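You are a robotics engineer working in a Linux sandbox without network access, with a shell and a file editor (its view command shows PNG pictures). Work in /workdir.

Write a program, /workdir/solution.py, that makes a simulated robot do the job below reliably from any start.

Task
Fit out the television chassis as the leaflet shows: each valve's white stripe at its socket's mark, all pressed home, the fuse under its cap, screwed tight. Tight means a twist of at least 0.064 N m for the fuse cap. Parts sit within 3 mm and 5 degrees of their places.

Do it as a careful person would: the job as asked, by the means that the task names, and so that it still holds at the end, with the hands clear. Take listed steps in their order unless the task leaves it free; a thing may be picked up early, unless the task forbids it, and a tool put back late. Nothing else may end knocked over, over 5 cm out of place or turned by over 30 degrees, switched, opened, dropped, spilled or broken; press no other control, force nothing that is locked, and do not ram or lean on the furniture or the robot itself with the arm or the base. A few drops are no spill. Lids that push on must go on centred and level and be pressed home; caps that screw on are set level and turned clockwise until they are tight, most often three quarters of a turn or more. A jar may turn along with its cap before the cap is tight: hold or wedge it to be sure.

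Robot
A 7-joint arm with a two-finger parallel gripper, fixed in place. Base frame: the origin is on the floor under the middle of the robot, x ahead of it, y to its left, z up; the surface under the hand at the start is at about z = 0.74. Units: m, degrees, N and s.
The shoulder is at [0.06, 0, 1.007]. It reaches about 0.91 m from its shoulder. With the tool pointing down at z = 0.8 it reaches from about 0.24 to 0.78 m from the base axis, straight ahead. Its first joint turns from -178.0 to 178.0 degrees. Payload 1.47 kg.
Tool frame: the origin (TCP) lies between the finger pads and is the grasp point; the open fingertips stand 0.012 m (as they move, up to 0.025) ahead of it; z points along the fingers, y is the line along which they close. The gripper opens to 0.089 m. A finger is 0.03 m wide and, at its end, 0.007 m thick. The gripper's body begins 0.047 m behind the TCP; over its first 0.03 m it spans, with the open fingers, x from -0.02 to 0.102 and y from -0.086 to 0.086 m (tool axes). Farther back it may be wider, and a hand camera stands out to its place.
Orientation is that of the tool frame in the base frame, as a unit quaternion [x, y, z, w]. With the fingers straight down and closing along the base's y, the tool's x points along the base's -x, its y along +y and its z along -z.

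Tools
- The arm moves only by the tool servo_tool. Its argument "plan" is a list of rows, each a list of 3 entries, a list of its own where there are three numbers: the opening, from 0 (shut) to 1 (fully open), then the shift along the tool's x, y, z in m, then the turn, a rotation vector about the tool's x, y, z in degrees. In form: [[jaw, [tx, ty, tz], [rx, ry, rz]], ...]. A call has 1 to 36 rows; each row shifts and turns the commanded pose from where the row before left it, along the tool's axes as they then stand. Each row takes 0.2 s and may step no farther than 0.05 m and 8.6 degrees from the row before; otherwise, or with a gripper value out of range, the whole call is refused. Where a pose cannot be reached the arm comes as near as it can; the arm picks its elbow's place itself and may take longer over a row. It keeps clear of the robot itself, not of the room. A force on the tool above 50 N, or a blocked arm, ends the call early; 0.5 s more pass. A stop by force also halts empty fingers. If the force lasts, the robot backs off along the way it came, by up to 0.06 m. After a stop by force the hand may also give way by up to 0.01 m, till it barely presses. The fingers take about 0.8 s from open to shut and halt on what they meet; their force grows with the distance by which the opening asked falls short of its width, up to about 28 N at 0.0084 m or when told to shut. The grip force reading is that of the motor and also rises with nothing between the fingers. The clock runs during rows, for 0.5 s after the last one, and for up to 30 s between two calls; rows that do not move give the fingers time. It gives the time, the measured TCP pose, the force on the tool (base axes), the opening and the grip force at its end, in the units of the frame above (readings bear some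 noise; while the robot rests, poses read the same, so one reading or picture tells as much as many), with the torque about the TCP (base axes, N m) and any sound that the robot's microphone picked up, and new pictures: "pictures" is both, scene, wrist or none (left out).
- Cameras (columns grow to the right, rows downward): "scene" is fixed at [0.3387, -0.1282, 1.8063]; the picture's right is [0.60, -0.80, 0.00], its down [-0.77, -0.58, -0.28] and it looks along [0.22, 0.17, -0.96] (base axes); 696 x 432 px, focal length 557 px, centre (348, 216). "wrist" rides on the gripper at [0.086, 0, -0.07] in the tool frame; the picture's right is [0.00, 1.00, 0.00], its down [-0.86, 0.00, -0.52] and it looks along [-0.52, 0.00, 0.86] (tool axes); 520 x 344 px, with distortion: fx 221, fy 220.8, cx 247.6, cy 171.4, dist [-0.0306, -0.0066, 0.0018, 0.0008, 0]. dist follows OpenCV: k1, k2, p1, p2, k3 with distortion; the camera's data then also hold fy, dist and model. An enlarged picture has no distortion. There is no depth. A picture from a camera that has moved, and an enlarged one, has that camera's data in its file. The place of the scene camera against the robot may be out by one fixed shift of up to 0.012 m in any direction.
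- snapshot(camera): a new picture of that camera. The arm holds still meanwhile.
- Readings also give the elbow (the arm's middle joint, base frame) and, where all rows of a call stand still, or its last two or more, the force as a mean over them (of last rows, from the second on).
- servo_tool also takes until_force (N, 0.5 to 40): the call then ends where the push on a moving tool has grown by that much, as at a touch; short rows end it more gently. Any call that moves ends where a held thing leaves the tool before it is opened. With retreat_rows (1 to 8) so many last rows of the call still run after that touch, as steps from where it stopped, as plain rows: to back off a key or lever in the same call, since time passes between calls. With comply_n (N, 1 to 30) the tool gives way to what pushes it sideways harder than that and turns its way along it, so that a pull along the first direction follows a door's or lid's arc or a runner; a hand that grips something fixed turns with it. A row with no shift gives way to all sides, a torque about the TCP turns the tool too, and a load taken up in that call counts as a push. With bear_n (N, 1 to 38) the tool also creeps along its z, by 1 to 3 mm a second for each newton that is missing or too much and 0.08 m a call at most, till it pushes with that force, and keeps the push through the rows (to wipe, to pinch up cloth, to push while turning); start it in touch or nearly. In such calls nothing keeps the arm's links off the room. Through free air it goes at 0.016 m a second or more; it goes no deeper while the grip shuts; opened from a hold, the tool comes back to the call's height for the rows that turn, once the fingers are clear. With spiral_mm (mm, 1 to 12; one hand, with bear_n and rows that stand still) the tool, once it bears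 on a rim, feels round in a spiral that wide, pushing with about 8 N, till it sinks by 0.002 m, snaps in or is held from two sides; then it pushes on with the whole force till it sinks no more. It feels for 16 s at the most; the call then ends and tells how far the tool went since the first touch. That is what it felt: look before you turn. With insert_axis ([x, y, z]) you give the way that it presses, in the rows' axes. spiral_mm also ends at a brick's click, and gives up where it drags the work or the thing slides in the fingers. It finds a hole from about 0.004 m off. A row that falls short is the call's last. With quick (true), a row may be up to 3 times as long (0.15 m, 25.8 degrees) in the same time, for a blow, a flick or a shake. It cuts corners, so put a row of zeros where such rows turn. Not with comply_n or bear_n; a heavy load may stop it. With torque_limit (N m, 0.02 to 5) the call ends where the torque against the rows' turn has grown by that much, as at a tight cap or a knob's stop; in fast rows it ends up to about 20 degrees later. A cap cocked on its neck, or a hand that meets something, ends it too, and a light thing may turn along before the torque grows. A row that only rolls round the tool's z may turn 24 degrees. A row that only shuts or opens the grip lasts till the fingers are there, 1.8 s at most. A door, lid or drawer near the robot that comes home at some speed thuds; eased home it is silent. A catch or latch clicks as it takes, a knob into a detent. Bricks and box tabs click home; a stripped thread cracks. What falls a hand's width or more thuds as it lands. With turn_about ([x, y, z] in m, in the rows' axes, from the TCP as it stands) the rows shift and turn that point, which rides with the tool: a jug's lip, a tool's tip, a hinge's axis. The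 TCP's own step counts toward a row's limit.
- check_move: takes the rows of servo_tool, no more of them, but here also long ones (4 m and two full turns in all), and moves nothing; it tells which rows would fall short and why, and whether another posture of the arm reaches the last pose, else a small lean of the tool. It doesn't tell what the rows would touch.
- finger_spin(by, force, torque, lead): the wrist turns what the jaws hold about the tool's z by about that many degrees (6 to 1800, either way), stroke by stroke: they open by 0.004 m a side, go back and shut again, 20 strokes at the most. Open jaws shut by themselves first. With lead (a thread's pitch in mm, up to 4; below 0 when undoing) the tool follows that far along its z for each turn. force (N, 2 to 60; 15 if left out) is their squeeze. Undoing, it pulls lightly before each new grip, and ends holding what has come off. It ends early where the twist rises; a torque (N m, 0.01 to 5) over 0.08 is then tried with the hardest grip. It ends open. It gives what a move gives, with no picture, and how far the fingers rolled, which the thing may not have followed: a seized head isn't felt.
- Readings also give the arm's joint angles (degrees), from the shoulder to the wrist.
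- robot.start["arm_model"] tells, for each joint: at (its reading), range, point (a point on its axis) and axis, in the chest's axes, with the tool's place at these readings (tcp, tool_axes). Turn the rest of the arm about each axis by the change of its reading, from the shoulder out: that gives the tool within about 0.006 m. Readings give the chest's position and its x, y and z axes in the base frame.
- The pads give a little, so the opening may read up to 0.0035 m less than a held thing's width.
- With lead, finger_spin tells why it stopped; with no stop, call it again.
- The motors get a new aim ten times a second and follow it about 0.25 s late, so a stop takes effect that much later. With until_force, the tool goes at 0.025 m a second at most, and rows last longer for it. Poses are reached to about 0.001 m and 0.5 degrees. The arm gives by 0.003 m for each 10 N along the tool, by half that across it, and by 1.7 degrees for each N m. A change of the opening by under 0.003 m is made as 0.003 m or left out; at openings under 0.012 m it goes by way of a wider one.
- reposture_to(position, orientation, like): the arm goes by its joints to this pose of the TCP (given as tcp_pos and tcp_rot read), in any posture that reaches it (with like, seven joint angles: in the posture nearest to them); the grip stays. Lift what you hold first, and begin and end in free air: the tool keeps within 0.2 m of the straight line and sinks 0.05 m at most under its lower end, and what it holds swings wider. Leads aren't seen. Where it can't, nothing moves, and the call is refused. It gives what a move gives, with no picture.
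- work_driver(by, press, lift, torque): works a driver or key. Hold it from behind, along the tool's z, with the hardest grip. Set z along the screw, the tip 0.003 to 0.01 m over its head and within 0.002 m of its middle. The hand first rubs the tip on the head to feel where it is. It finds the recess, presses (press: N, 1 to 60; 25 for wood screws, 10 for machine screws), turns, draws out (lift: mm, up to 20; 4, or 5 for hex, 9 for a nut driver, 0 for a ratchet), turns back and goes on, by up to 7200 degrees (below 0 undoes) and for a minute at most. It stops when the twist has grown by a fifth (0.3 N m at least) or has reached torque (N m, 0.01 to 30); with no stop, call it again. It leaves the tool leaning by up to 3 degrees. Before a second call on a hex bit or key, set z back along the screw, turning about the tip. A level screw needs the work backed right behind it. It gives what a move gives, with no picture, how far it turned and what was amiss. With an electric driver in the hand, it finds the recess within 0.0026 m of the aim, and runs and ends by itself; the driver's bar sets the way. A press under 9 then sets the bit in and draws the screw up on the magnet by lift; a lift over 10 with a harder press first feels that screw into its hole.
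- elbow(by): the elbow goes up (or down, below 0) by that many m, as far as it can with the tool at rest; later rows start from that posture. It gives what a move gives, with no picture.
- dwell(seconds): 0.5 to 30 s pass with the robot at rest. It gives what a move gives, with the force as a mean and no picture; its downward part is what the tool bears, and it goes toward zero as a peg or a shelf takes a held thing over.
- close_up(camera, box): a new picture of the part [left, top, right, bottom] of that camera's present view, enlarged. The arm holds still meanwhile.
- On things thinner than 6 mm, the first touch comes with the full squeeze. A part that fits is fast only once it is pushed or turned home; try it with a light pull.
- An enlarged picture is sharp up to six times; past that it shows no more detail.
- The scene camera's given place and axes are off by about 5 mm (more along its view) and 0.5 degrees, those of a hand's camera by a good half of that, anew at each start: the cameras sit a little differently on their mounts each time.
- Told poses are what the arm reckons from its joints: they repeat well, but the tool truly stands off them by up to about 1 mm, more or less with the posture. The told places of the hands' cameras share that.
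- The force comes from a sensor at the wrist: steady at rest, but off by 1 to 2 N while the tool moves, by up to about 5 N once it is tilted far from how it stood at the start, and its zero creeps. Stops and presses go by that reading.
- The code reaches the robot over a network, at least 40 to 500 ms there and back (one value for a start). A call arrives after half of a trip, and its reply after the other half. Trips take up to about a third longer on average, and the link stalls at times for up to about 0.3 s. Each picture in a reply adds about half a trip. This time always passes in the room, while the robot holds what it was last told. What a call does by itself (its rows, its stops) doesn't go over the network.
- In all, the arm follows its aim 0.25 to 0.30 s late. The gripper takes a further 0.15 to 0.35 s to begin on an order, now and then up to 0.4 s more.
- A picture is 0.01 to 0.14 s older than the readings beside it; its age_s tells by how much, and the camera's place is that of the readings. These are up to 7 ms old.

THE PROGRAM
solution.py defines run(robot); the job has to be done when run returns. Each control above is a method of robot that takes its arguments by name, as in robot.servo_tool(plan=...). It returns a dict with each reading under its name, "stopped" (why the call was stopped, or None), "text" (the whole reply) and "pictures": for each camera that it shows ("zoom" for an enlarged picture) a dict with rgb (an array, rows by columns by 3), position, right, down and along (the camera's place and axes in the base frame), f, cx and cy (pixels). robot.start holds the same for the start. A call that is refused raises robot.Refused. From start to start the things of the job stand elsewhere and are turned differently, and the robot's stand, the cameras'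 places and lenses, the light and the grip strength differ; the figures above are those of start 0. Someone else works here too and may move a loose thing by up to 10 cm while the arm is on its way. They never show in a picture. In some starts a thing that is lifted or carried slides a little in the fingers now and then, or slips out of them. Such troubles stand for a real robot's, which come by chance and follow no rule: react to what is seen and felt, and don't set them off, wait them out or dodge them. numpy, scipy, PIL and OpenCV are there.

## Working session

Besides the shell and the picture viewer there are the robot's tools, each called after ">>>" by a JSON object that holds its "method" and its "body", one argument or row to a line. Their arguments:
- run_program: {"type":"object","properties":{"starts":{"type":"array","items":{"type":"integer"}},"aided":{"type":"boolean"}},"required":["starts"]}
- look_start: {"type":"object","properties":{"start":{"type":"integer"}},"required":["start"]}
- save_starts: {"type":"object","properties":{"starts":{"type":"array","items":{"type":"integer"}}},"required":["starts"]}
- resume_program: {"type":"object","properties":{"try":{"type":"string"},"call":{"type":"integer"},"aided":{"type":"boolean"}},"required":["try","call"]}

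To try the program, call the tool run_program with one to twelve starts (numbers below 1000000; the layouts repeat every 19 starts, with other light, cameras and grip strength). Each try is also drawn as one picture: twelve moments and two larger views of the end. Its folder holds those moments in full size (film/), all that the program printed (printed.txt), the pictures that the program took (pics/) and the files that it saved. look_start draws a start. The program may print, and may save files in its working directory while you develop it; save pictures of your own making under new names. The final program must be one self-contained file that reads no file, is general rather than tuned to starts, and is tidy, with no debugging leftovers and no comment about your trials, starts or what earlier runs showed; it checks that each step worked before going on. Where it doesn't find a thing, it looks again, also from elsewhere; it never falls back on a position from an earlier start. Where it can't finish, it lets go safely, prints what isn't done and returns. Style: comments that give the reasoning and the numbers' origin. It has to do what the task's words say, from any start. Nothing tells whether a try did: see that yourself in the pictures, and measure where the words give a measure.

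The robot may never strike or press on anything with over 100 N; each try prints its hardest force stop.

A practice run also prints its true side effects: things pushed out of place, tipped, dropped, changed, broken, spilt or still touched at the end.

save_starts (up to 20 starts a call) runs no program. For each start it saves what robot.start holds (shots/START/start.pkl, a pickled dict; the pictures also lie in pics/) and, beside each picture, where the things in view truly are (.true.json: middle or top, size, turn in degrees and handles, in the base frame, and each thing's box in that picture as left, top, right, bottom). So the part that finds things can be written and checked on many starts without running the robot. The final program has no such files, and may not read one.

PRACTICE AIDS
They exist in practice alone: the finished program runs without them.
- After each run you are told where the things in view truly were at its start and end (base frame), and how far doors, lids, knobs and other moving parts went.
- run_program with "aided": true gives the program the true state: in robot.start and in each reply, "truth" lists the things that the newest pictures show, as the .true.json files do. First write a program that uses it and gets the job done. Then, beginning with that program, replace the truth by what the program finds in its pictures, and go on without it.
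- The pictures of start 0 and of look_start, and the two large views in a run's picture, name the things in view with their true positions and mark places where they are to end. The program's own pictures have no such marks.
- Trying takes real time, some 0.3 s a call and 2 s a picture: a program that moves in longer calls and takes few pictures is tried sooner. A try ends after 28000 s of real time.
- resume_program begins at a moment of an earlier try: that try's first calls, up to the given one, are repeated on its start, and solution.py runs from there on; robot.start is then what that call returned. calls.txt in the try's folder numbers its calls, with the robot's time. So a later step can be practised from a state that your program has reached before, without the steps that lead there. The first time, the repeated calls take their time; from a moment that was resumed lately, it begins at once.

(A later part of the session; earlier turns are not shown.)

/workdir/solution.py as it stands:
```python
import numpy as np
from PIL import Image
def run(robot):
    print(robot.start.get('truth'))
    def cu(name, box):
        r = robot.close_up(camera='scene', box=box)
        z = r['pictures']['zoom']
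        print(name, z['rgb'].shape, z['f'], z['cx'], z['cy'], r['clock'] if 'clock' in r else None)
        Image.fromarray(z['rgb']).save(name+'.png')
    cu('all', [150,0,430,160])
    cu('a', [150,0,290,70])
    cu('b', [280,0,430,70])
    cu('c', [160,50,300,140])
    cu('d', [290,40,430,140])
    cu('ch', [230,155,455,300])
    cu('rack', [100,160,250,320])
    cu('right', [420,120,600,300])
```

View /workdir/dev/m0.png

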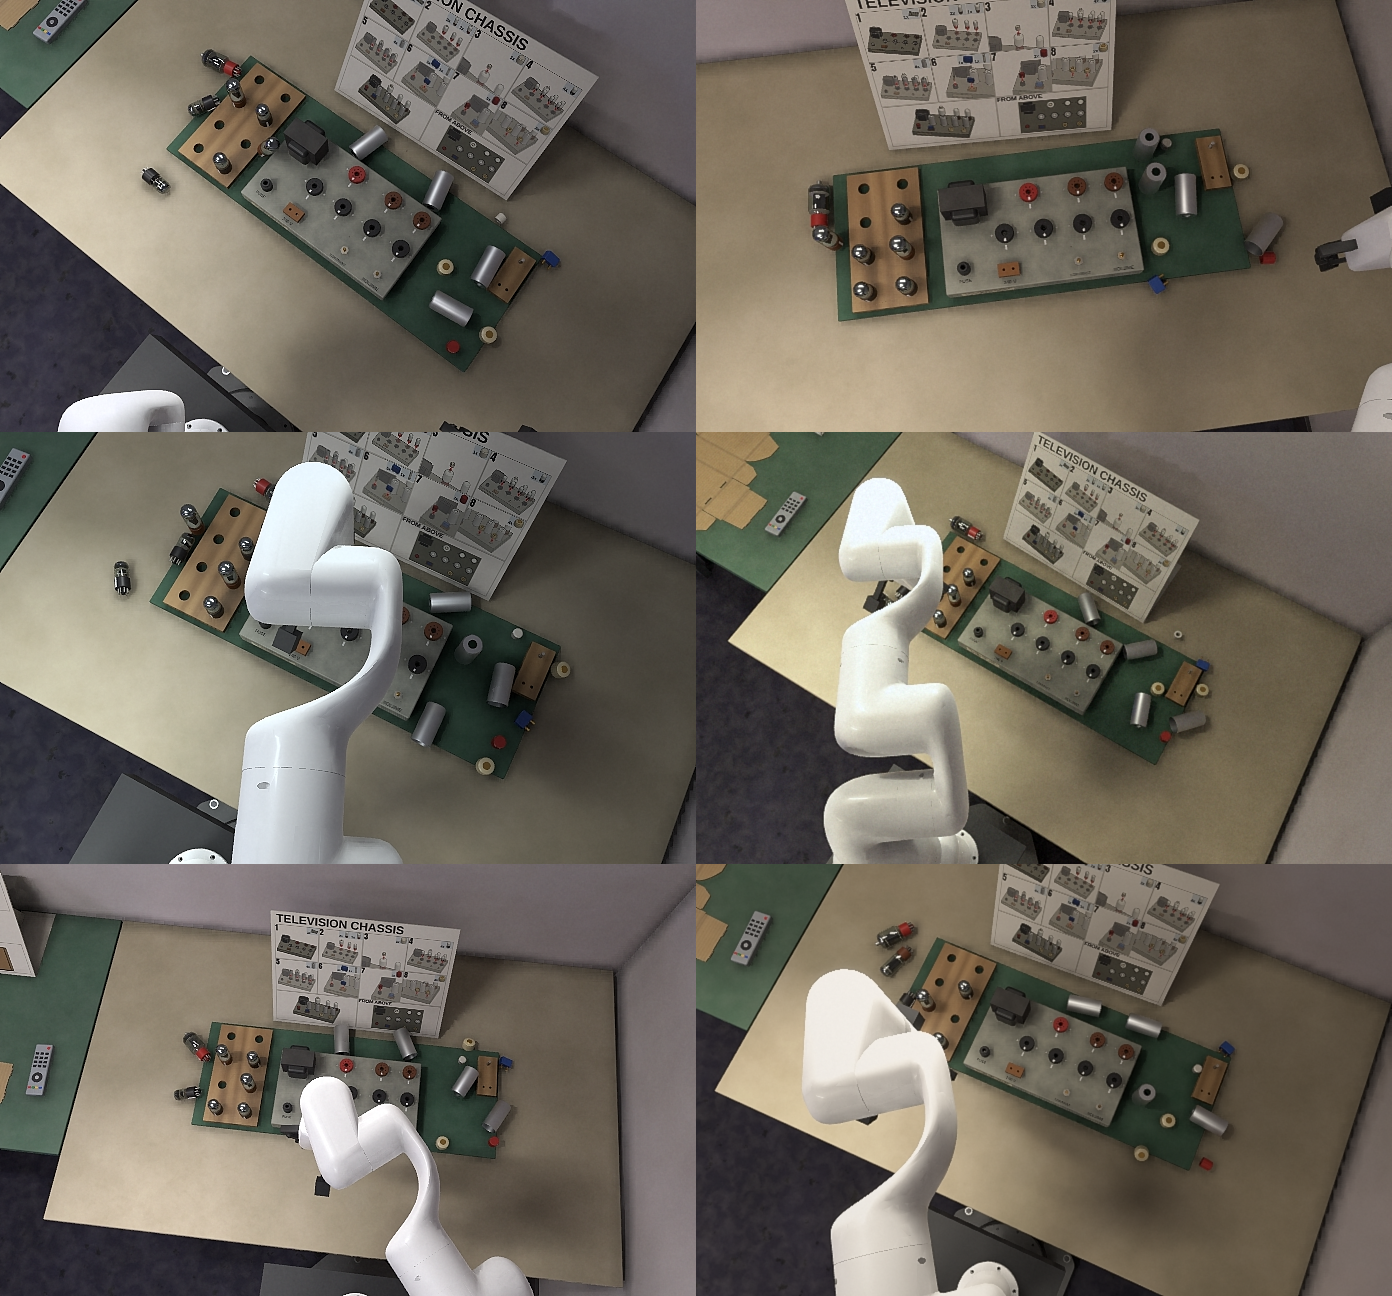

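View /workdir/dev/m1.png

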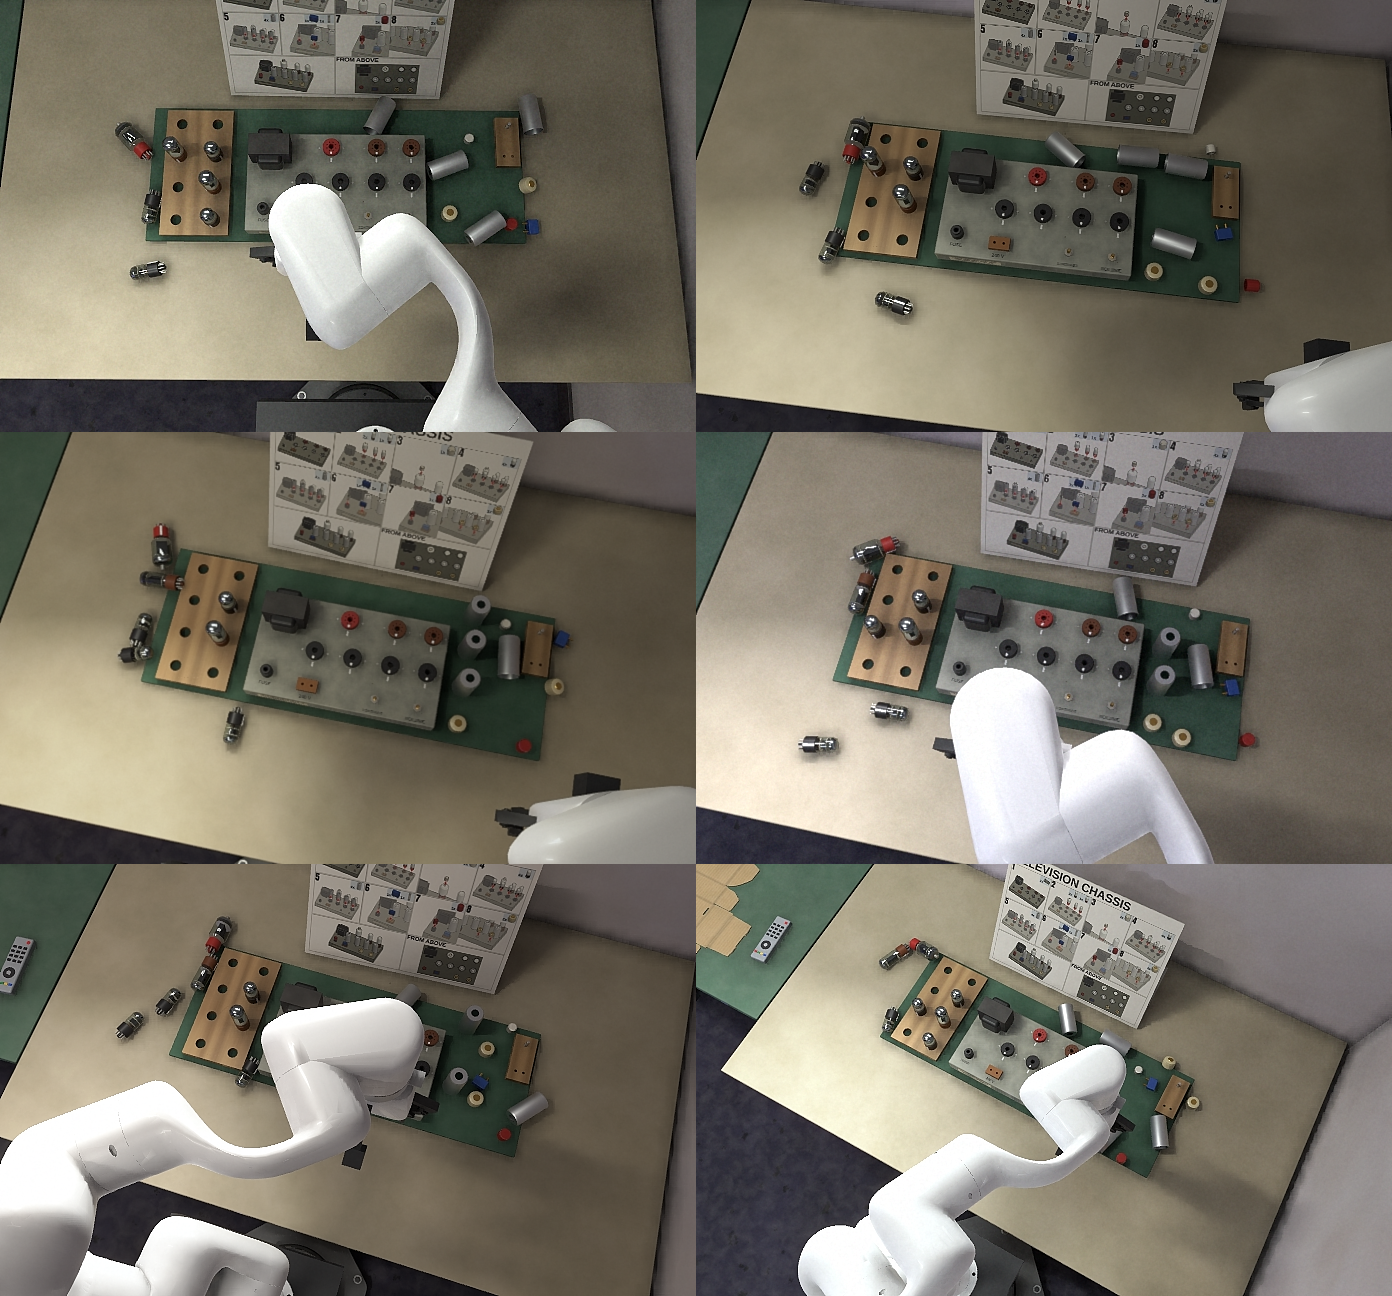

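View /workdir/dev/m2.png

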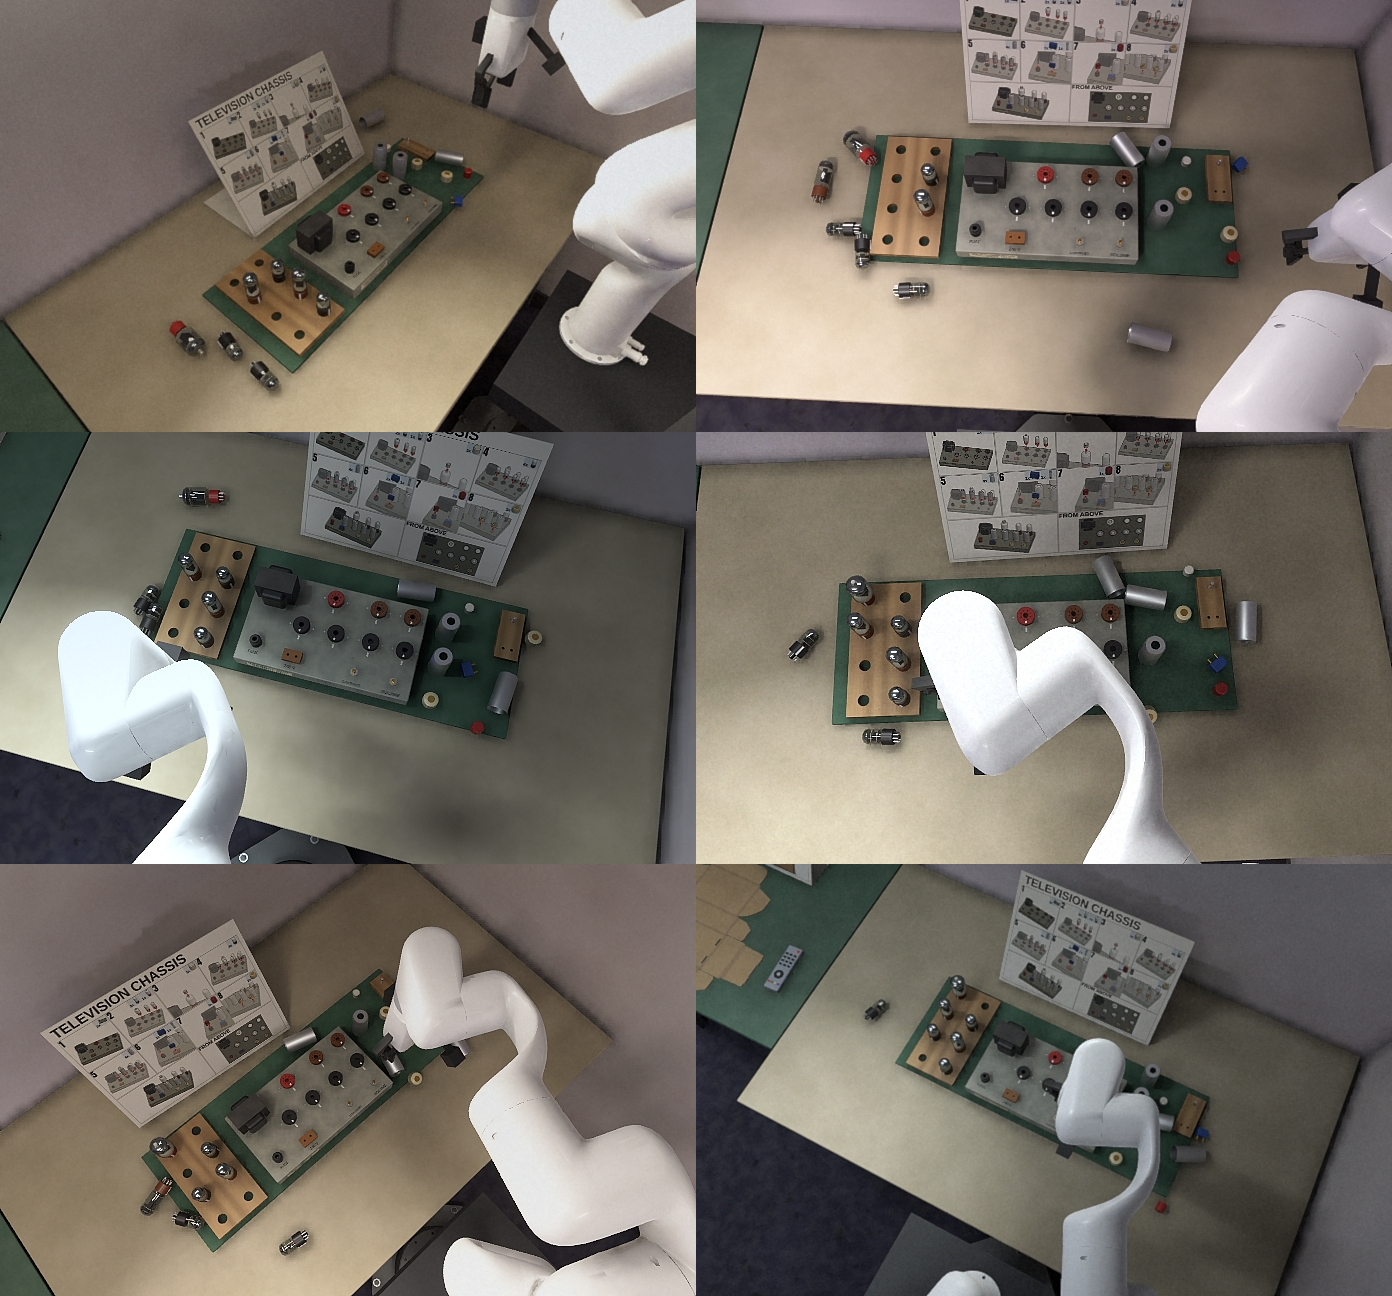

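```bash
cd /workdir; python3 -m pip list 2>/dev/null | head -40; which gcc cc g++; free -g; python3 --version
cat > dev/base.py <<'EOF'
import numpy as np, pickle, time
from scipy.spatial.transform import Rotation as Rot
from PIL import Image
DOWN = np.diag([-1.,1.,-1.])
def rz(a): return Rot.from_euler('z',a,degrees=True).as_matrix()
def ry(a): return Rot.from_euler('y',a,degrees=True).as_matrix()
def rx(a): return Rot.from_euler('x',a,degrees=True).as_matrix()
class Arm:
    def __init__(s, robot):
        s.r=robot; s.take(robot.start); s.jaw=1.0; s.n=0
    def take(s,r):
        if 'tcp_pos' in r:
            s.last=r; s.p=np.array(r['tcp_pos']); s.R=Rot.from_quat(r['tcp_rot']).as_matrix()
        return r
    def rows(s,p,R,jaw,step=0.045,turn=8.):
        p=np.array(p,float)
        rv=Rot.from_matrix(s.R.T@R).as_rotvec(degrees=True)
        n=max(1,int(np.ceil(max(np.linalg.norm(p-s.p)/step,np.linalg.norm(rv)/turn))))
        out=[];Rc=s.R
        for i in range(n):
            out.append([jaw,(Rc.T@(p-s.p)/n).tolist(),(rv/n).tolist()])
            Rc=Rc@Rot.from_rotvec(rv/n,degrees=True).as_matrix()
        return out
    def go(s,p,R=None,jaw=None,step=0.045,turn=8.,v=True,**kw):
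        if R is None: R=s.R
        if jaw is not None: s.jaw=jaw
        rows=s.rows(p,R,s.jaw,step,turn)
        for i in range(0,len(rows),36):
            r=s.take(s.r.servo_tool(plan=rows[i:i+36],**kw))
        if v: print('go',np.round(p,4),'err mm',np.round((s.p-p)*1e3,2),'deg',np.round(Rot.from_matrix(s.R@R.T).as_rotvec(degrees=True),2),'F',r['wrist_force'],'w',r['grip_width'],r['stopped'],r['clock'])
        return r
    def grip(s,w):
        s.jaw=float(np.clip(w/0.0889,0,1))
        r=s.take(s.r.servo_tool(plan=[[s.jaw,[0,0,0],[0,0,0]]]))
        print('grip',w,r['grip_width'],r['finger_force'],r['wrist_force'],r['clock'])
        return r
    def save(s,name,pic,r=None):
        d=dict(pic); d['tcp']=s.p; d['R']=s.R
        if r is not None: d['truth']=r.get('truth')
        pickle.dump(d,open(name+'.pkl','wb')); Image.fromarray(pic['rgb']).save(name+'.png')
    def snap(s,name,cam='wrist'):
        r=s.r.snapshot(camera=cam); pic=r['pictures'][cam]; s.save(name,pic,r); return pic
    def zoom(s,name,box,cam='wrist'):
        r=s.r.close_up(camera=cam,box=[int(b) for b in box]); pic=r['pictures']['zoom']; s.save(name,pic,r); return pic
    def zoom_at(s,name,P,half,cam='wrist'):
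        if cam=='wrist':
            q=s.R.T@(np.array(P)-s.p)-[0.086,0,-0.07]
            c=np.array([[0,1,0],[-.856,0,-.517],[-.517,0,.856]])@q
            u,v,h=247.6+221*c[0]/c[2],171.4+221*c[1]/c[2],221*half/c[2]
        else:
            k=s.r.start['pictures']['scene'] if not hasattr(s,'sc') else s.sc
            c=np.array([k['right'],k['down'],k['along']])@(np.array(P)-k['position'])
            u,v,h=k['cx']+k['f']*c[0]/c[2],k['cy']+k['f']*c[1]/c[2],k['f']*half/c[2]
        return s.zoom(name,[u-h*1.5,v-h,u+h*1.5,v+h],cam)
def look(P,az,el,d):
    """tool pose with the camera d from P, looking along azimuth az, el degrees down"""
    R=rz(az)@ry(-(90-el-31.1))@DOWN
    along=R@[-.517,0,.856]
    return np.array(P)-along*d-R@[0.086,0,-0.07],R
EOF
cat > dev/e1.py <<'EOF'
def run(robot):
    a=Arm(robot); t=time.time()
    a.go([0.40,-0.2,1.0],DOWN)
    r=a.go([0.40,-0.2,1.0],DOWN); print(r['text'])
    a.snap('v0')
    for i,(x,y) in enumerate([(0.62,-0.2),(0.62,0.06),(0.62,0.35)]):
        a.go([x,y,0.98],DOWN); a.snap(f'top{i}')
        a.zoom(f'topz{i}',[130,0,370,160])
    print(time.time()-t)
    p,R=look([0.496,0.31,0.79],0,30,0.2); a.go(p,R); a.snap('s0'); a.zoom_at('s0z',[0.496,0.31,0.79],0.04)
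    p,R=look([0.594,0.436,0.79],0,35,0.22); a.go(p+[0,0,.05],R); a.go(p,R); a.snap('s1'); a.zoom_at('s1z',[0.594,0.436,0.79],0.055)
    a.go(a.p+[0,0,.08])
    p,R=look([0.665,0.462,0.76],0,80,0.22); a.go(p,R); a.snap('s2'); a.zoom_at('s2z',[0.665,0.462,0.76],0.055)
    a.go([0.5,0.1,0.95],DOWN)
    p,R=look([0.55,0.14,0.78],0,45,0.2); a.go(p,R); a.snap('s3'); a.zoom_at('s3z',[0.55,0.14,0.78],0.06)
    p,R=look([0.55,-0.02,0.78],0,45,0.2); a.go(p,R); a.snap('s4'); a.zoom_at('s4z',[0.55,-0.02,0.78],0.06)
    p,R=look([0.451,-0.121,0.753],0,50,0.2); a.go(p,R); a.snap('s5'); a.zoom_at('s5z',[0.47,-0.121,0.753],0.04)
    p,R=look([0.48,-0.32,0.753],0,50,0.2); a.go(p,R); a.snap('s6'); a.zoom_at('s6z',[0.48,-0.32,0.753],0.04)
    a.go(a.p+[0,0,.05])
    p,R=look([0.687,-0.24,0.76],0,55,0.22); a.go(p,R); a.snap('s7'); a.zoom_at('s7z',[0.687,-0.24,0.76],0.05)
    print(time.time()-t)
EOF
cat dev/base.py dev/e1.py > solution.py
```

```text
               total        used        free      shared  buff/cache   available
Mem:               3           0           3           0           0           3
Swap:              0           0           0
Python 3.13.15
which: no gcc in (/usr/local/sbin:/usr/local/bin:/usr/sbin:/usr/bin:/sbin:/bin)
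which: no cc in (/usr/local/sbin:/usr/local/bin:/usr/sbin:/usr/bin:/sbin:/bin)
which: no g++ in (/usr/local/sbin:/usr/local/bin:/usr/sbin:/usr/bin:/sbin:/bin)
```

>>> {"method": "run_program", "body": {
  "starts": [1]
}}

```text
start 1: the program ran to its end; ended at 32 s after 40 calls; force stops 0; side effects: none; picture: runs/004_start1/film.png
truly, at the start (base frame, m): short valve middle [0.496, 0.31, 0.783], turned -90.0 degrees; short valve middle [0.56, 0.38, 0.783], turned -90.0 degrees; short valve middle [0.624, 0.31, 0.783], turned -30.0 degrees; short valve middle [0.496, 0.38, 0.783], turned -90.0 degrees; tall valve middle [0.56, 0.31, 0.794], turned -140.0 degrees; tall valve middle [0.594, 0.436, 0.792], turned -20.0 degrees; fat valve middle [0.665, 0.462, 0.759], turned 89.0 degrees; screening can middle [0.512, -0.32, 0.763], turned -142.0 degrees; screening can middle [0.597, -0.195, 0.767], turned 167.0 degrees; screening can middle [0.632, -0.137, 0.784], turned -90.0 degrees; screening can middle [0.697, -0.137, 0.784], turned -90.0 degrees; valve top cap middle [0.705, -0.181, 0.756], turned -139.0 degrees; round knob middle [0.634, -0.308, 0.749], turned -85.0 degrees; round knob middle [0.514, -0.135, 0.757], turned 95.0 degrees; voltage selector middle [0.451, -0.121, 0.753], turned -152.0 degrees; fuse cap middle [0.47, -0.321, 0.751], turned -5.0 degrees
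truly, at the end (base frame, m): cartridge fuse middle [0.687, -0.26, 0.764], turned -90.0 degrees; short valve middle [0.496, 0.31, 0.783], turned -90.0 degrees; short valve middle [0.56, 0.38, 0.783], turned -90.0 degrees; short valve middle [0.624, 0.31, 0.783], turned -30.0 degrees; short valve middle [0.496, 0.38, 0.783], turned -90.0 degrees; tall valve middle [0.56, 0.31, 0.794], turned -140.0 degrees; tall valve middle [0.594, 0.436, 0.792], turned -20.0 degrees; fat valve middle [0.665, 0.462, 0.759], turned 89.0 degrees; screening can middle [0.512, -0.32, 0.763], turned -142.0 degrees; screening can middle [0.597, -0.195, 0.767], turned 167.0 degrees; screening can middle [0.632, -0.137, 0.784], turned -90.0 degrees; screening can middle [0.697, -0.137, 0.784], turned -90.0 degrees; valve top cap middle [0.705, -0.181, 0.756], turned -139.0 degrees; round knob middle [0.634, -0.308, 0.749], turned -85.0 degrees; round knob middle [0.514, -0.135, 0.757], turned 95.0 degrees; voltage selector middle [0.451, -0.121, 0.753], turned -152.0 degrees
go [ 0.4 -0.2  1. ] err mm [ 0.1 -1.7 -0.2] deg [0.   0.11 0.  ] F [-0.1, 0.0, 0.2] w 0.0888 None 1.9
go [ 0.4 -0.2  1. ] err mm [-0.4  1.7 -0.3] deg [-0.11  0.    0.  ] F [0.0, 0.0, 0.1] w 0.0888 None 3.5
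clock: 3.5
tcp_pos: [0.3996, -0.1983, 0.9997]
tcp_rot: [0.0, 1.0, -0.001, 0.0]
wrist_force: [0.0, 0.0, 0.1]
ft_torque: [0.0, -0.01, 0.01]
grip_width: 0.0888
finger_force: 0.1
joint angles: [-63.2, -18.4, 29.4, 127.6, 9.5, 68.8, 141.5]
elbow: [0.0609, 0.055, 1.2991]
joints allow a turn about the tool's z of: [80.0, -330.0]
chest position: [-0.0, 0.0001, 1.0071]
chest axes: [[1.0, 0.0, 0.0], [0.0, 1.0, 0.0], [0.0, 0.0, 1.0]]
go [ 0.62 -0.2   0.98] err mm [ 0.1 -1.3  2.6] deg [ 0.   -0.23  0.  ] F [0.0, 0.0, 0.1] w 0.0888 None 6.0
go [0.62 0.06 0.98] err mm [ 0.5 -0.7 -0.2] deg [-0.11  0.23 -0.11] F [0.1, 0.1, 0.1] w 0.0888 None 8.9
go [0.62 0.35 0.98] err mm [ -0.4 -68.    0. ] deg [ 0.23 -0.11  0.11] F [-0.1, -0.3, 0.0] w 0.0888 None 11.9
6.179414987564087
go [0.4319 0.31   0.8702] err mm [ 9.24 -1.7   5.21] deg [0.05 1.36 0.25] F [-0.5, -0.5, 0.1] w 0.0888 None 14.1
go [0.5207 0.436  0.9369] err mm [ -77.9  -124.2   -60.34] deg [ 0.06 -3.51  0.25] F [-0.4, -0.4, 0.2] w 0.0888 None 15.2
go [0.5207 0.436  0.8869] err mm [ -77.3  -120.4   -10.34] deg [-0.41 -3.39  0.85] F [-0.2, -0.3, 0.0] w 0.0888 None 16.7
go [0.4434 0.3156 0.9566] err mm [ 0.  -0.7  0.2] deg [0.11 0.   0.03] F [-0.5, -0.5, 0.1] w 0.0888 None 18.3
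go [0.6817 0.462  0.8804] err mm [-187.41 -114.     58.13] deg [ -0.04 -37.67   1.08] F [-0.1, -0.3, 0.2] w 0.0888 None 19.5
go [0.5  0.1  0.95] err mm [-1.2 -0.5 -0.5] deg [ 0.34 -0.11  0.23] F [0.3, 0.0, 0.1] w 0.0888 None 21.6
go [0.5088 0.14   0.8741] err mm [ 1.2   0.1  -0.06] deg [-0.13  0.23  0.1 ] F [-0.2, 0.2, 0.0] w 0.0888 None 22.6
go [ 0.5088 -0.02    0.8741] err mm [-1.4  -0.9  -0.56] deg [ 0.01 -0.11 -0.11] F [0.0, -0.3, 0.2] w 0.0888 None 24.4
go [ 0.4182 -0.121   0.8503] err mm [0.75 2.   0.31] deg [ 0.   -0.05  0.  ] F [-0.1, -0.3, 0.0] w 0.0888 None 26.9
go [ 0.4472 -0.32    0.8503] err mm [-1.15 -0.6   0.51] deg [ 0.   -0.16  0.  ] F [0.0, 0.0, 0.1] w 0.0888 None 29.0
go [ 0.446  -0.3206  0.9008] err mm [ 0.2 -0.1  0.5] deg [-0.11  0.   -0.01] F [-0.1, -0.2, 0.1] w 0.0888 None 30.5
go [ 0.6513 -0.24    0.8762] err mm [-0.28 -1.4  -1.06] deg [-0.1   0.35 -0.46] F [-0.3, -0.8, 0.1] w 0.0888 None 32.1
18.359988927841187
```

```bash
cd /workdir; cat > dev/mont.py <<'EOF'
import sys
from PIL import Image
out,cols,*fs=sys.argv[1:]
cols=int(cols); ims=[Image.open(f).convert('RGB') for f in fs]
w=max(i.width for i in ims);h=max(i.height for i in ims)
W=Image.new('RGB',(w*cols,h*((len(ims)+cols-1)//cols)))
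for i,im in enumerate(ims): W.paste(im,((i%cols)*w,(i//cols)*h))
W.save(out)
EOF
cd runs/004_start1; python3 ../../dev/mont.py ../../dev/m.png 3 top0.png topz0.png top1.png s0.png s0z.png s3z.png s4z.png s5z.png s6z.png s7.png s7z.png s3.png
```

```text
(no output)
```

View /workdir/dev/m.png

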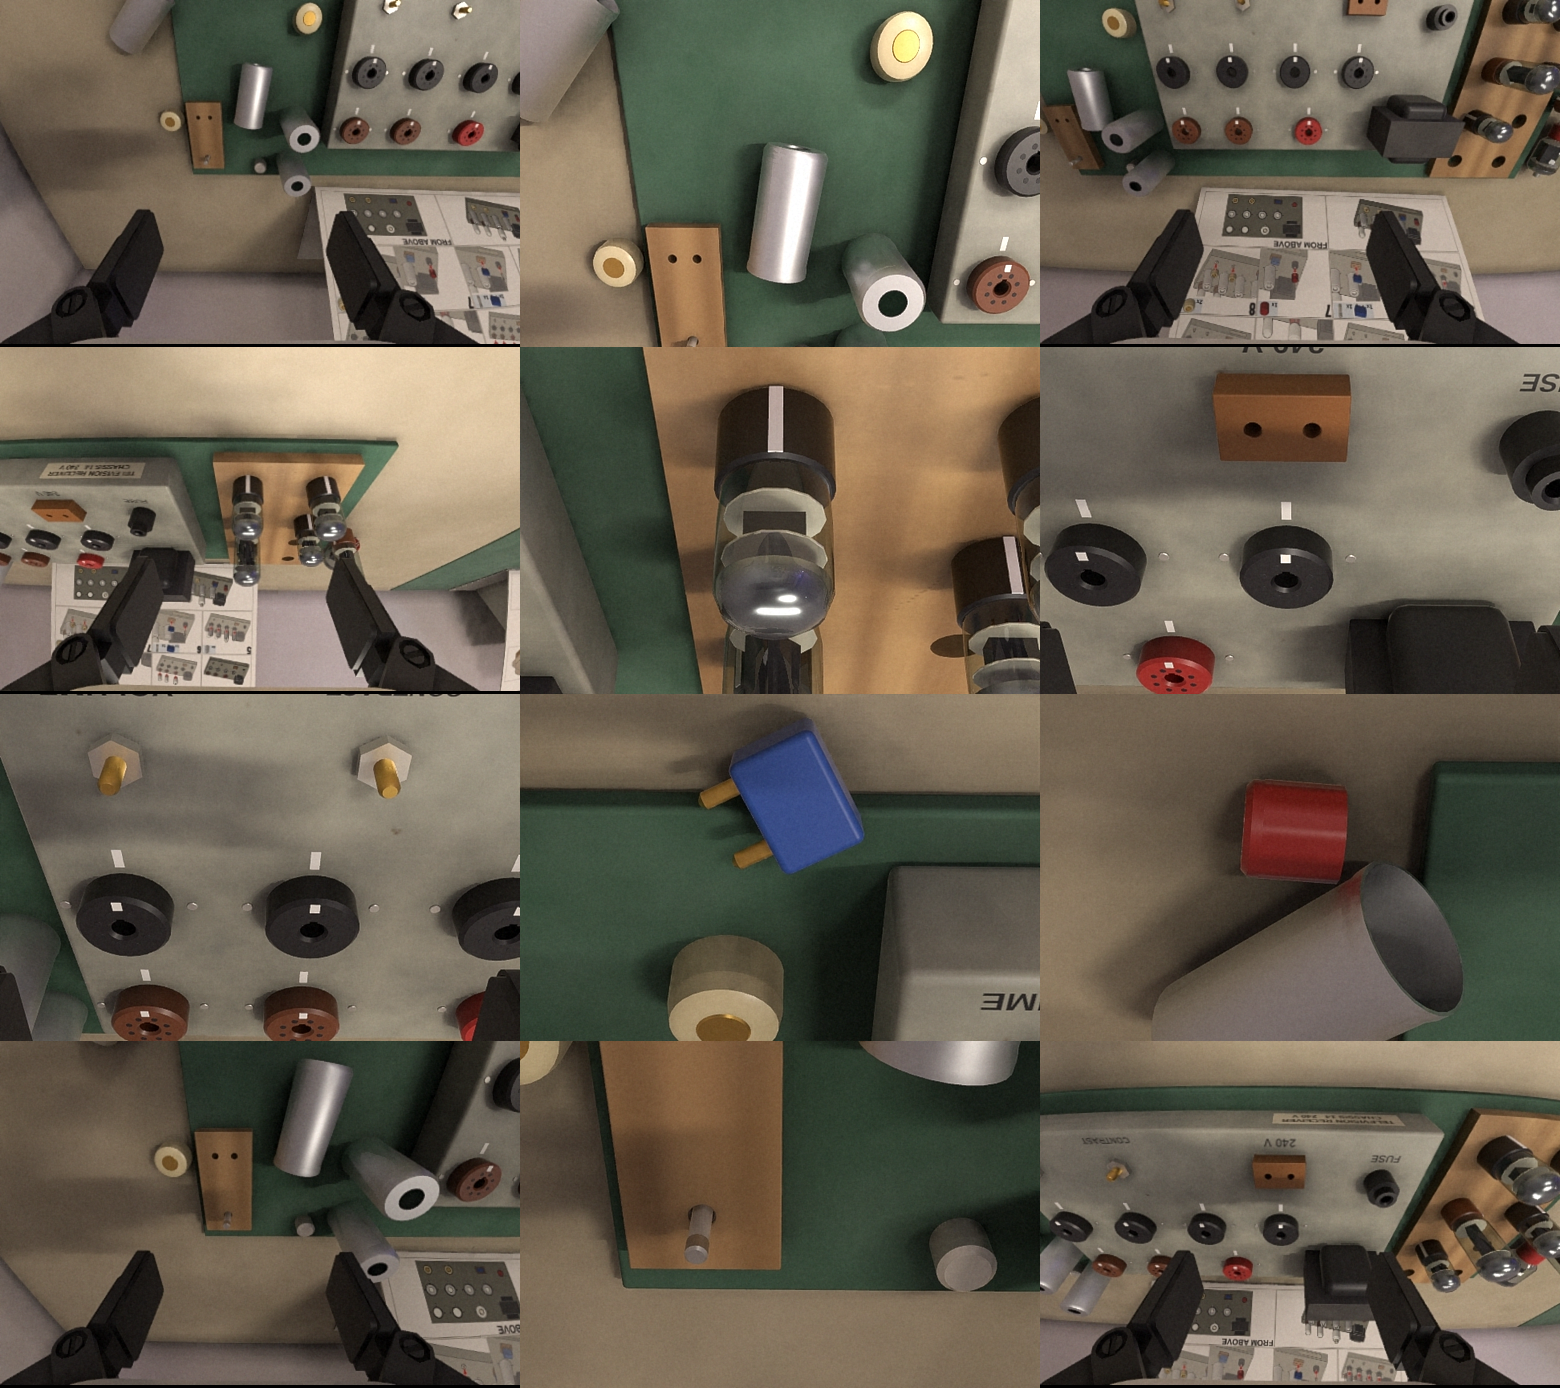

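```bash
cd /workdir; cat >> dev/base.py <<'EOF'
R0=np.diag([1.,-1.,-1.])
class Kin:
    def __init__(s,start):
        m=start['arm_model']; C=np.array(start['chest axes']).T; c=np.array(start['chest position'])
        s.q0=np.radians(m['at']); s.lim=np.radians(m['range'])
        s.pt=np.array(m['point'])@C.T+c; s.ax=np.array(m['axis'])@C.T; s.ax/=np.linalg.norm(s.ax,axis=1)[:,None]
        s.tcp=np.array(start['tcp_pos']); s.R=Rot.from_quat(start['tcp_rot']).as_matrix()
    def fk(s,q):
        n=len(q); R=np.tile(np.eye(3),(n,1,1)); t=np.zeros((n,3)); P=[];A=[]
        for j in range(7):
            a=R@s.ax[j]; p=R@s.pt[j]+t; P.append(p);A.append(a)
            Q=Rot.from_rotvec(a*(q[:,j]-s.q0[j])[:,None]).as_matrix()
            R=Q@R; t=np.einsum('nij,nj->ni',Q,t-p)+p
        return R@s.tcp+t,R@s.R,np.stack(P,1),np.stack(A,1)
    def ik(s,p,R,q=None,it=25):
        p=np.atleast_2d(p); R=R.reshape(-1,3,3)
        if q is None:
            q=np.zeros((len(p),7)); q[:,0]=np.arctan2(p[:,1],p[:,0]); q[:,1]=.3;q[:,3]=1.6;q[:,5]=1.3
            x=R[:,:,0]; z=R[:,:,2]
            un=Rot.from_rotvec(np.cross(z,[0,0,-1.])*(np.arccos(np.clip(-z[:,2],-1,1))/np.maximum(1e-6,np.hypot(z[:,0],z[:,1])))[:,None]).apply(x)
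            q[:,6]=(q[:,0]-np.arctan2(un[:,1],un[:,0])+np.pi)%(2*np.pi)-np.pi
        for i in range(it):
            pp,RR,P,A=s.fk(q)
            e=np.c_[p-pp,.3*Rot.from_matrix(R@RR.transpose(0,2,1)).as_rotvec()]
            J=np.concatenate([np.cross(A,pp[:,None]-P),.3*A],2).transpose(0,2,1).copy()
            J[:,:,2]=0
            d=(J.transpose(0,2,1)@np.linalg.solve(J@J.transpose(0,2,1)+1e-4*np.eye(6),e[...,None]))[...,0]
            q=q+d*np.minimum(1,.4/np.abs(d).max(1,keepdims=True).clip(1e-9))
        return q,np.linalg.norm(e,axis=1)
class Arm2(Arm):
    def __init__(s,robot):
        Arm.__init__(s,robot); s.k=Kin(robot.start); s.cp,s.cR=s.p.copy(),s.R.copy()
    def jump(s,p,R):
        q,e=s.k.ik(np.array(p,float),R)
        r=s.take(s.r.reposture_to(position=list(map(float,p)),orientation=Rot.from_matrix(R).as_quat().tolist(),like=np.degrees(q[0]).tolist()))
        s.cp,s.cR=np.array(p,float),R
        print('jump',np.round(np.degrees(q[0])),e,r['joint angles'],np.round((s.p-p)*1e3,2),r['clock'])
    def rows(s,p,R,jaw,step=0.045,turn=8.):
        p=np.array(p,float)
        rv=Rot.from_matrix(s.cR.T@R).as_rotvec(degrees=True)
        n=max(1,int(np.ceil(max(np.linalg.norm(p-s.cp)/step,np.linalg.norm(rv)/turn))))
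        out=[];Rc=s.cR
        for i in range(n):
            out.append([jaw,(Rc.T@(p-s.cp)/n).tolist(),(rv/n).tolist()])
            Rc=Rc@Rot.from_rotvec(rv/n,degrees=True).as_matrix()
        s.cp,s.cR=p,R
        return out
    def hold(s,n=2):
        r=s.take(s.r.servo_tool(plan=[[s.jaw,[0,0,0],[0,0,0]]]*n))
        print('  hold err',np.round((s.p-s.cp)*1e3,2),np.round(Rot.from_matrix(s.R@s.cR.T).as_rotvec(degrees=True),2),r['wrist_force'],r['joint angles'],r['clock'])
        return r
EOF
cat > dev/e2.py <<'EOF'
def run(robot):
    a=Arm2(robot); t=time.time()
    a.jump([0.40,-0.1,1.05],R0); a.hold(); a.hold()
    Rh=ry(-90)@R0
    a.jump([0.62,0.1,1.15],Rh); a.hold()
    P=a.p-a.R[:,2]*0.06
    for w in (0.0889,0.045,0.02,0.0):
        a.grip(w); a.zoom_at(f'g_top_{int(w*1000)}',P,0.10,'scene')
    a.zoom_at('g_top_all',a.p-a.R[:,2]*0.16,0.19,'scene')
    a.go(a.cp,Rh@rz(90)); a.hold()
    a.zoom_at('g_side_0',P,0.13,'scene'); a.zoom_at('g_side_tip',a.p,0.04,'scene'); a.grip(0.0889); a.zoom_at('g_side_88',P,0.13,'scene')
    a.jump([0.5,0.0,1.0],R0); a.hold()
    i=0
    for yaw,(x,y,z) in [(0,(0.55,0.06,0.97)),(0,(0.6,-0.05,0.93)),(0,(0.6,0.17,0.93)),(70,(0.55,0.17,0.95)),(100,(0.58,0.02,0.92)),(150,(0.53,0.1,0.95)),(90,(0.5,0.05,1.0)),(-30,(0.55,0.05,1.0)),(-90,(0.55,0.1,0.95)),(-140,(0.55,0.0,0.95))]:
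        a.go([x,y,z],rz(yaw)@R0); a.hold(); a.hold(1)
        pic=a.snap(f'c{i}'); 
        print('cam in tool',np.round(a.R.T@(pic['position']-a.p),4),np.round(a.R.T@pic['along'],4),np.round(a.R.T@pic['right'],4))
        a.zoom_at(f'cz{i}a',[0.59,0.14,0.78],0.09); a.zoom_at(f'cz{i}b',[0.59,-0.02,0.78],0.09); i+=1
    print(time.time()-t)
EOF
cat dev/base.py dev/e2.py > solution.py
```

```text
(no output)
```

>>> {"method": "run_program", "body": {
  "starts": [1]
}}

```text
start 1: the program crashed; ended at 37 s after 33 calls; force stops 0; side effects: none; picture: runs/005_start1/film.png
truly, at the start (base frame, m): short valve middle [0.496, 0.31, 0.783], turned -90.0 degrees; short valve middle [0.56, 0.38, 0.783], turned -90.0 degrees; short valve middle [0.624, 0.31, 0.783], turned -30.0 degrees; short valve middle [0.496, 0.38, 0.783], turned -90.0 degrees; tall valve middle [0.56, 0.31, 0.794], turned -140.0 degrees; tall valve middle [0.594, 0.436, 0.792], turned -20.0 degrees; fat valve middle [0.665, 0.462, 0.759], turned 89.0 degrees; screening can middle [0.512, -0.32, 0.763], turned -142.0 degrees; screening can middle [0.597, -0.195, 0.767], turned 167.0 degrees; screening can middle [0.632, -0.137, 0.784], turned -90.0 degrees; screening can middle [0.697, -0.137, 0.784], turned -90.0 degrees; valve top cap middle [0.705, -0.181, 0.756], turned -139.0 degrees; round knob middle [0.634, -0.308, 0.749], turned -85.0 degrees; round knob middle [0.514, -0.135, 0.757], turned 95.0 degrees; voltage selector middle [0.451, -0.121, 0.753], turned -152.0 degrees; fuse cap middle [0.47, -0.321, 0.751], turned -5.0 degrees
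truly, at the end (base frame, m): cartridge fuse middle [0.687, -0.26, 0.764], turned -90.0 degrees; short valve middle [0.496, 0.31, 0.783], turned -90.0 degrees; short valve middle [0.56, 0.38, 0.783], turned -90.0 degrees; short valve middle [0.624, 0.31, 0.783], turned -30.0 degrees; short valve middle [0.496, 0.38, 0.783], turned -90.0 degrees; tall valve middle [0.56, 0.31, 0.794], turned -140.0 degrees; tall valve middle [0.594, 0.436, 0.792], turned -20.0 degrees; fat valve middle [0.665, 0.462, 0.759], turned 89.0 degrees; screening can middle [0.512, -0.32, 0.763], turned -142.0 degrees; screening can middle [0.597, -0.195, 0.767], turned 167.0 degrees; screening can middle [0.632, -0.137, 0.784], turned -90.0 degrees; screening can middle [0.697, -0.137, 0.784], turned -90.0 degrees; valve top cap middle [0.705, -0.181, 0.756], turned -139.0 degrees; round knob middle [0.634, -0.308, 0.749], turned -85.0 degrees; round knob middle [0.514, -0.135, 0.757], turned 95.0 degrees; voltage selector middle [0.451, -0.121, 0.753], turned -152.0 degrees
p 0.0889 0.0888 0.1 [-2.2, -0.6, 0.1] 11.6
grip 0.045 0.0452 0.2 [-2.2, -0.5, 0.0] 13.2
grip 0.02 0.0204 0.2 [-2.1, -0.7, 0.0] 14.8
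grip 0.0 0.0 21.1 [-2.2, -0.7, 0.1] 16.5
go [0.62 0.1  1.15] err mm [-0.3  0.5  0.2] deg [0.17 0.29 0.17] F [-1.8, -1.0, 0.0] w 0.0 None 20.2
  hold err [-0.1  0.1  0.4] [0.11 0.23 0.11] [-2.3, -0.9, -0.1] [104.4, -78.1, -68.2, 139.7, -153.6, 67.4, 175.2] 21.1
grip 0.0889 0.0888 0.2 [-2.1, -0.7, -0.1] 23.5
jump [ -0.  -7.   0. 119.   0.  68.  -0.] [8.06436177e-16] [1.0, -6.8, -0.9, 118.9, -0.3, 67.8, 0.1] [ 0.5 -0.1  0.1] 28.0
  hold err [ 0.4 -0.1  0.3] [-0.23 -0.11  0.11] [0.0, 0.0, 0.2] [1.1, -6.8, -0.9, 119.0, -0.3, 67.7, 0.1] 28.9
go [0.55 0.06 0.97] err mm [-0.3 -0.5  0.3] deg [-0.23 -0.11  0.11] F [-0.1, -0.1, 0.1] w 0.0888 None 30.7
  hold err [-0.3 -0.4  0.3] [-0.23 -0.11  0.11] [-0.1, -0.1, 0.1] [4.4, 4.3, 2.7, 111.3, -0.5, 64.2, 7.2] 32.4
  hold err [-0.3 -0.4  0.3] [-0.23 -0.11  0.11] [-0.1, -0.1, 0.1] [4.4, 4.3, 2.7, 111.3, -0.5, 64.2, 7.2] 33.2
cam in tool [ 0.0861  0.0007 -0.0705] [-0.5172 -0.0009  0.8559] [3.0e-04 1.0e+00 1.3e-03]
go [ 0.6  -0.05  0.93] err mm [0.9 0.6 0.3] deg [ 0.   -0.11  0.23] F [0.0, 0.0, 0.4] w 0.0888 None 35.0
  hold err [ 0.1 -0.3 -0.2] [-0.23 -0.11  0.11] [0.1, -0.1, 0.2] [-3.1, 15.5, -2.4, 103.6, 0.6, 60.8, -5.8] 35.9
  hold err [ 0.1 -0.3 -0.1] [-0.23 -0.11  0.11] [-0.1, 0.0, 0.2] [-3.1, 15.5, -2.4, 103.6, 0.6, 60.8, -5.8] 36.7
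cam in tool [ 0.0862  0.0006 -0.0708] [-5.175e-01 -7.000e-04  8.558e-01] [4.0e-04 1.0e+00 1.1e-03]
Traceback (most recent call last):
  File "solution.py", line 128, in run
    a.zoom_at(f'cz{i}a',[0.59,0.14,0.78],0.09); a.zoom_at(f'cz{i}b',[0.59,-0.02,0.78],0.09); i+=1
    ~~~~~~~~~^^^^^^^^^^^^^^^^^^^^^^^^^^^^^^^^^
  File "solution.py", line 54, in zoom_at
    return s.zoom(name,[u-h*1.5,v-h,u+h*1.5,v+h],cam)
           ~~~~~~^^^^^^^^^^^^^^^^^^^^^^^^^^^^^^^^^^^^
  File "solution.py", line 44, in zoom
    r=s.r.close_up(camera=cam,box=[int(b) for b in box]); pic=r['pictures']['zoom']; s.save(name,pic,r); return pic
Refused: -56 is not a number from 0 to 520
```

```bash
cd /workdir; head -8 runs/005_start1/printed.txt; python3 - <<'EOF'
s=open('dev/base.py').read()
s=s.replace("r=s.r.close_up(camera=cam,box=[int(b) for b in box])","W,H=(520,344) if cam=='wrist' else (696,432); box=np.clip(box,0,[W-12,H-12,W,H]); box[2:]=np.maximum(box[2:],box[:2]+12)\n        r=s.r.close_up(camera=cam,box=[int(b) for b in box])")
open('dev/base.py','w').write(s)
EOF
cd runs/005_start1; python3 ../../dev/mont.py ../../dev/m.png 2 g_top_88.png g_top_20.png g_top_all.png g_side_0.png g_side_tip.png g_top_45.png
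```

```text
jump [-16. -24.   0. 127.   0.  77. -16.] [9.28403291e-16] [-17.1, -24.4, 0.7, 127.0, 0.1, 77.3, -16.6] [-0.1  0.2 -0.4] 3.8
  hold err [ 0.1  0.1 -0.3] [-0.23  0.    0.  ] [0.0, 0.0, 0.2] [-17.1, -24.3, 0.7, 127.0, 0.1, 77.4, -16.5] 4.7
  hold err [ 0.1  0.1 -0.3] [-0.23  0.    0.  ] [0.0, 0.1, 0.1] [-17.1, -24.4, 0.7, 127.0, 0.1, 77.4, -16.5] 5.7
jump [  12.  -14.    0.  131. -154.   29.  157.] [7.30016522e-16] [15.5, -14.1, -2.8, 130.7, -153.3, 29.4, 155.4] [ 0.  -0.4  0.1] 9.8
  hold err [ 0.  -0.4  0.5] [-0.08 -0.    0.08] [-2.2, -0.8, 0.0] [15.5, -14.1, -2.8, 130.7, -153.2, 29.4, 155.4] 10.8
grip 0.0889 0.0888 0.1 [-2.2, -0.6, 0.1] 11.6
grip 0.045 0.0452 0.2 [-2.2, -0.5, 0.0] 13.2
grip 0.02 0.0204 0.2 [-2.1, -0.7, 0.0] 14.8
```

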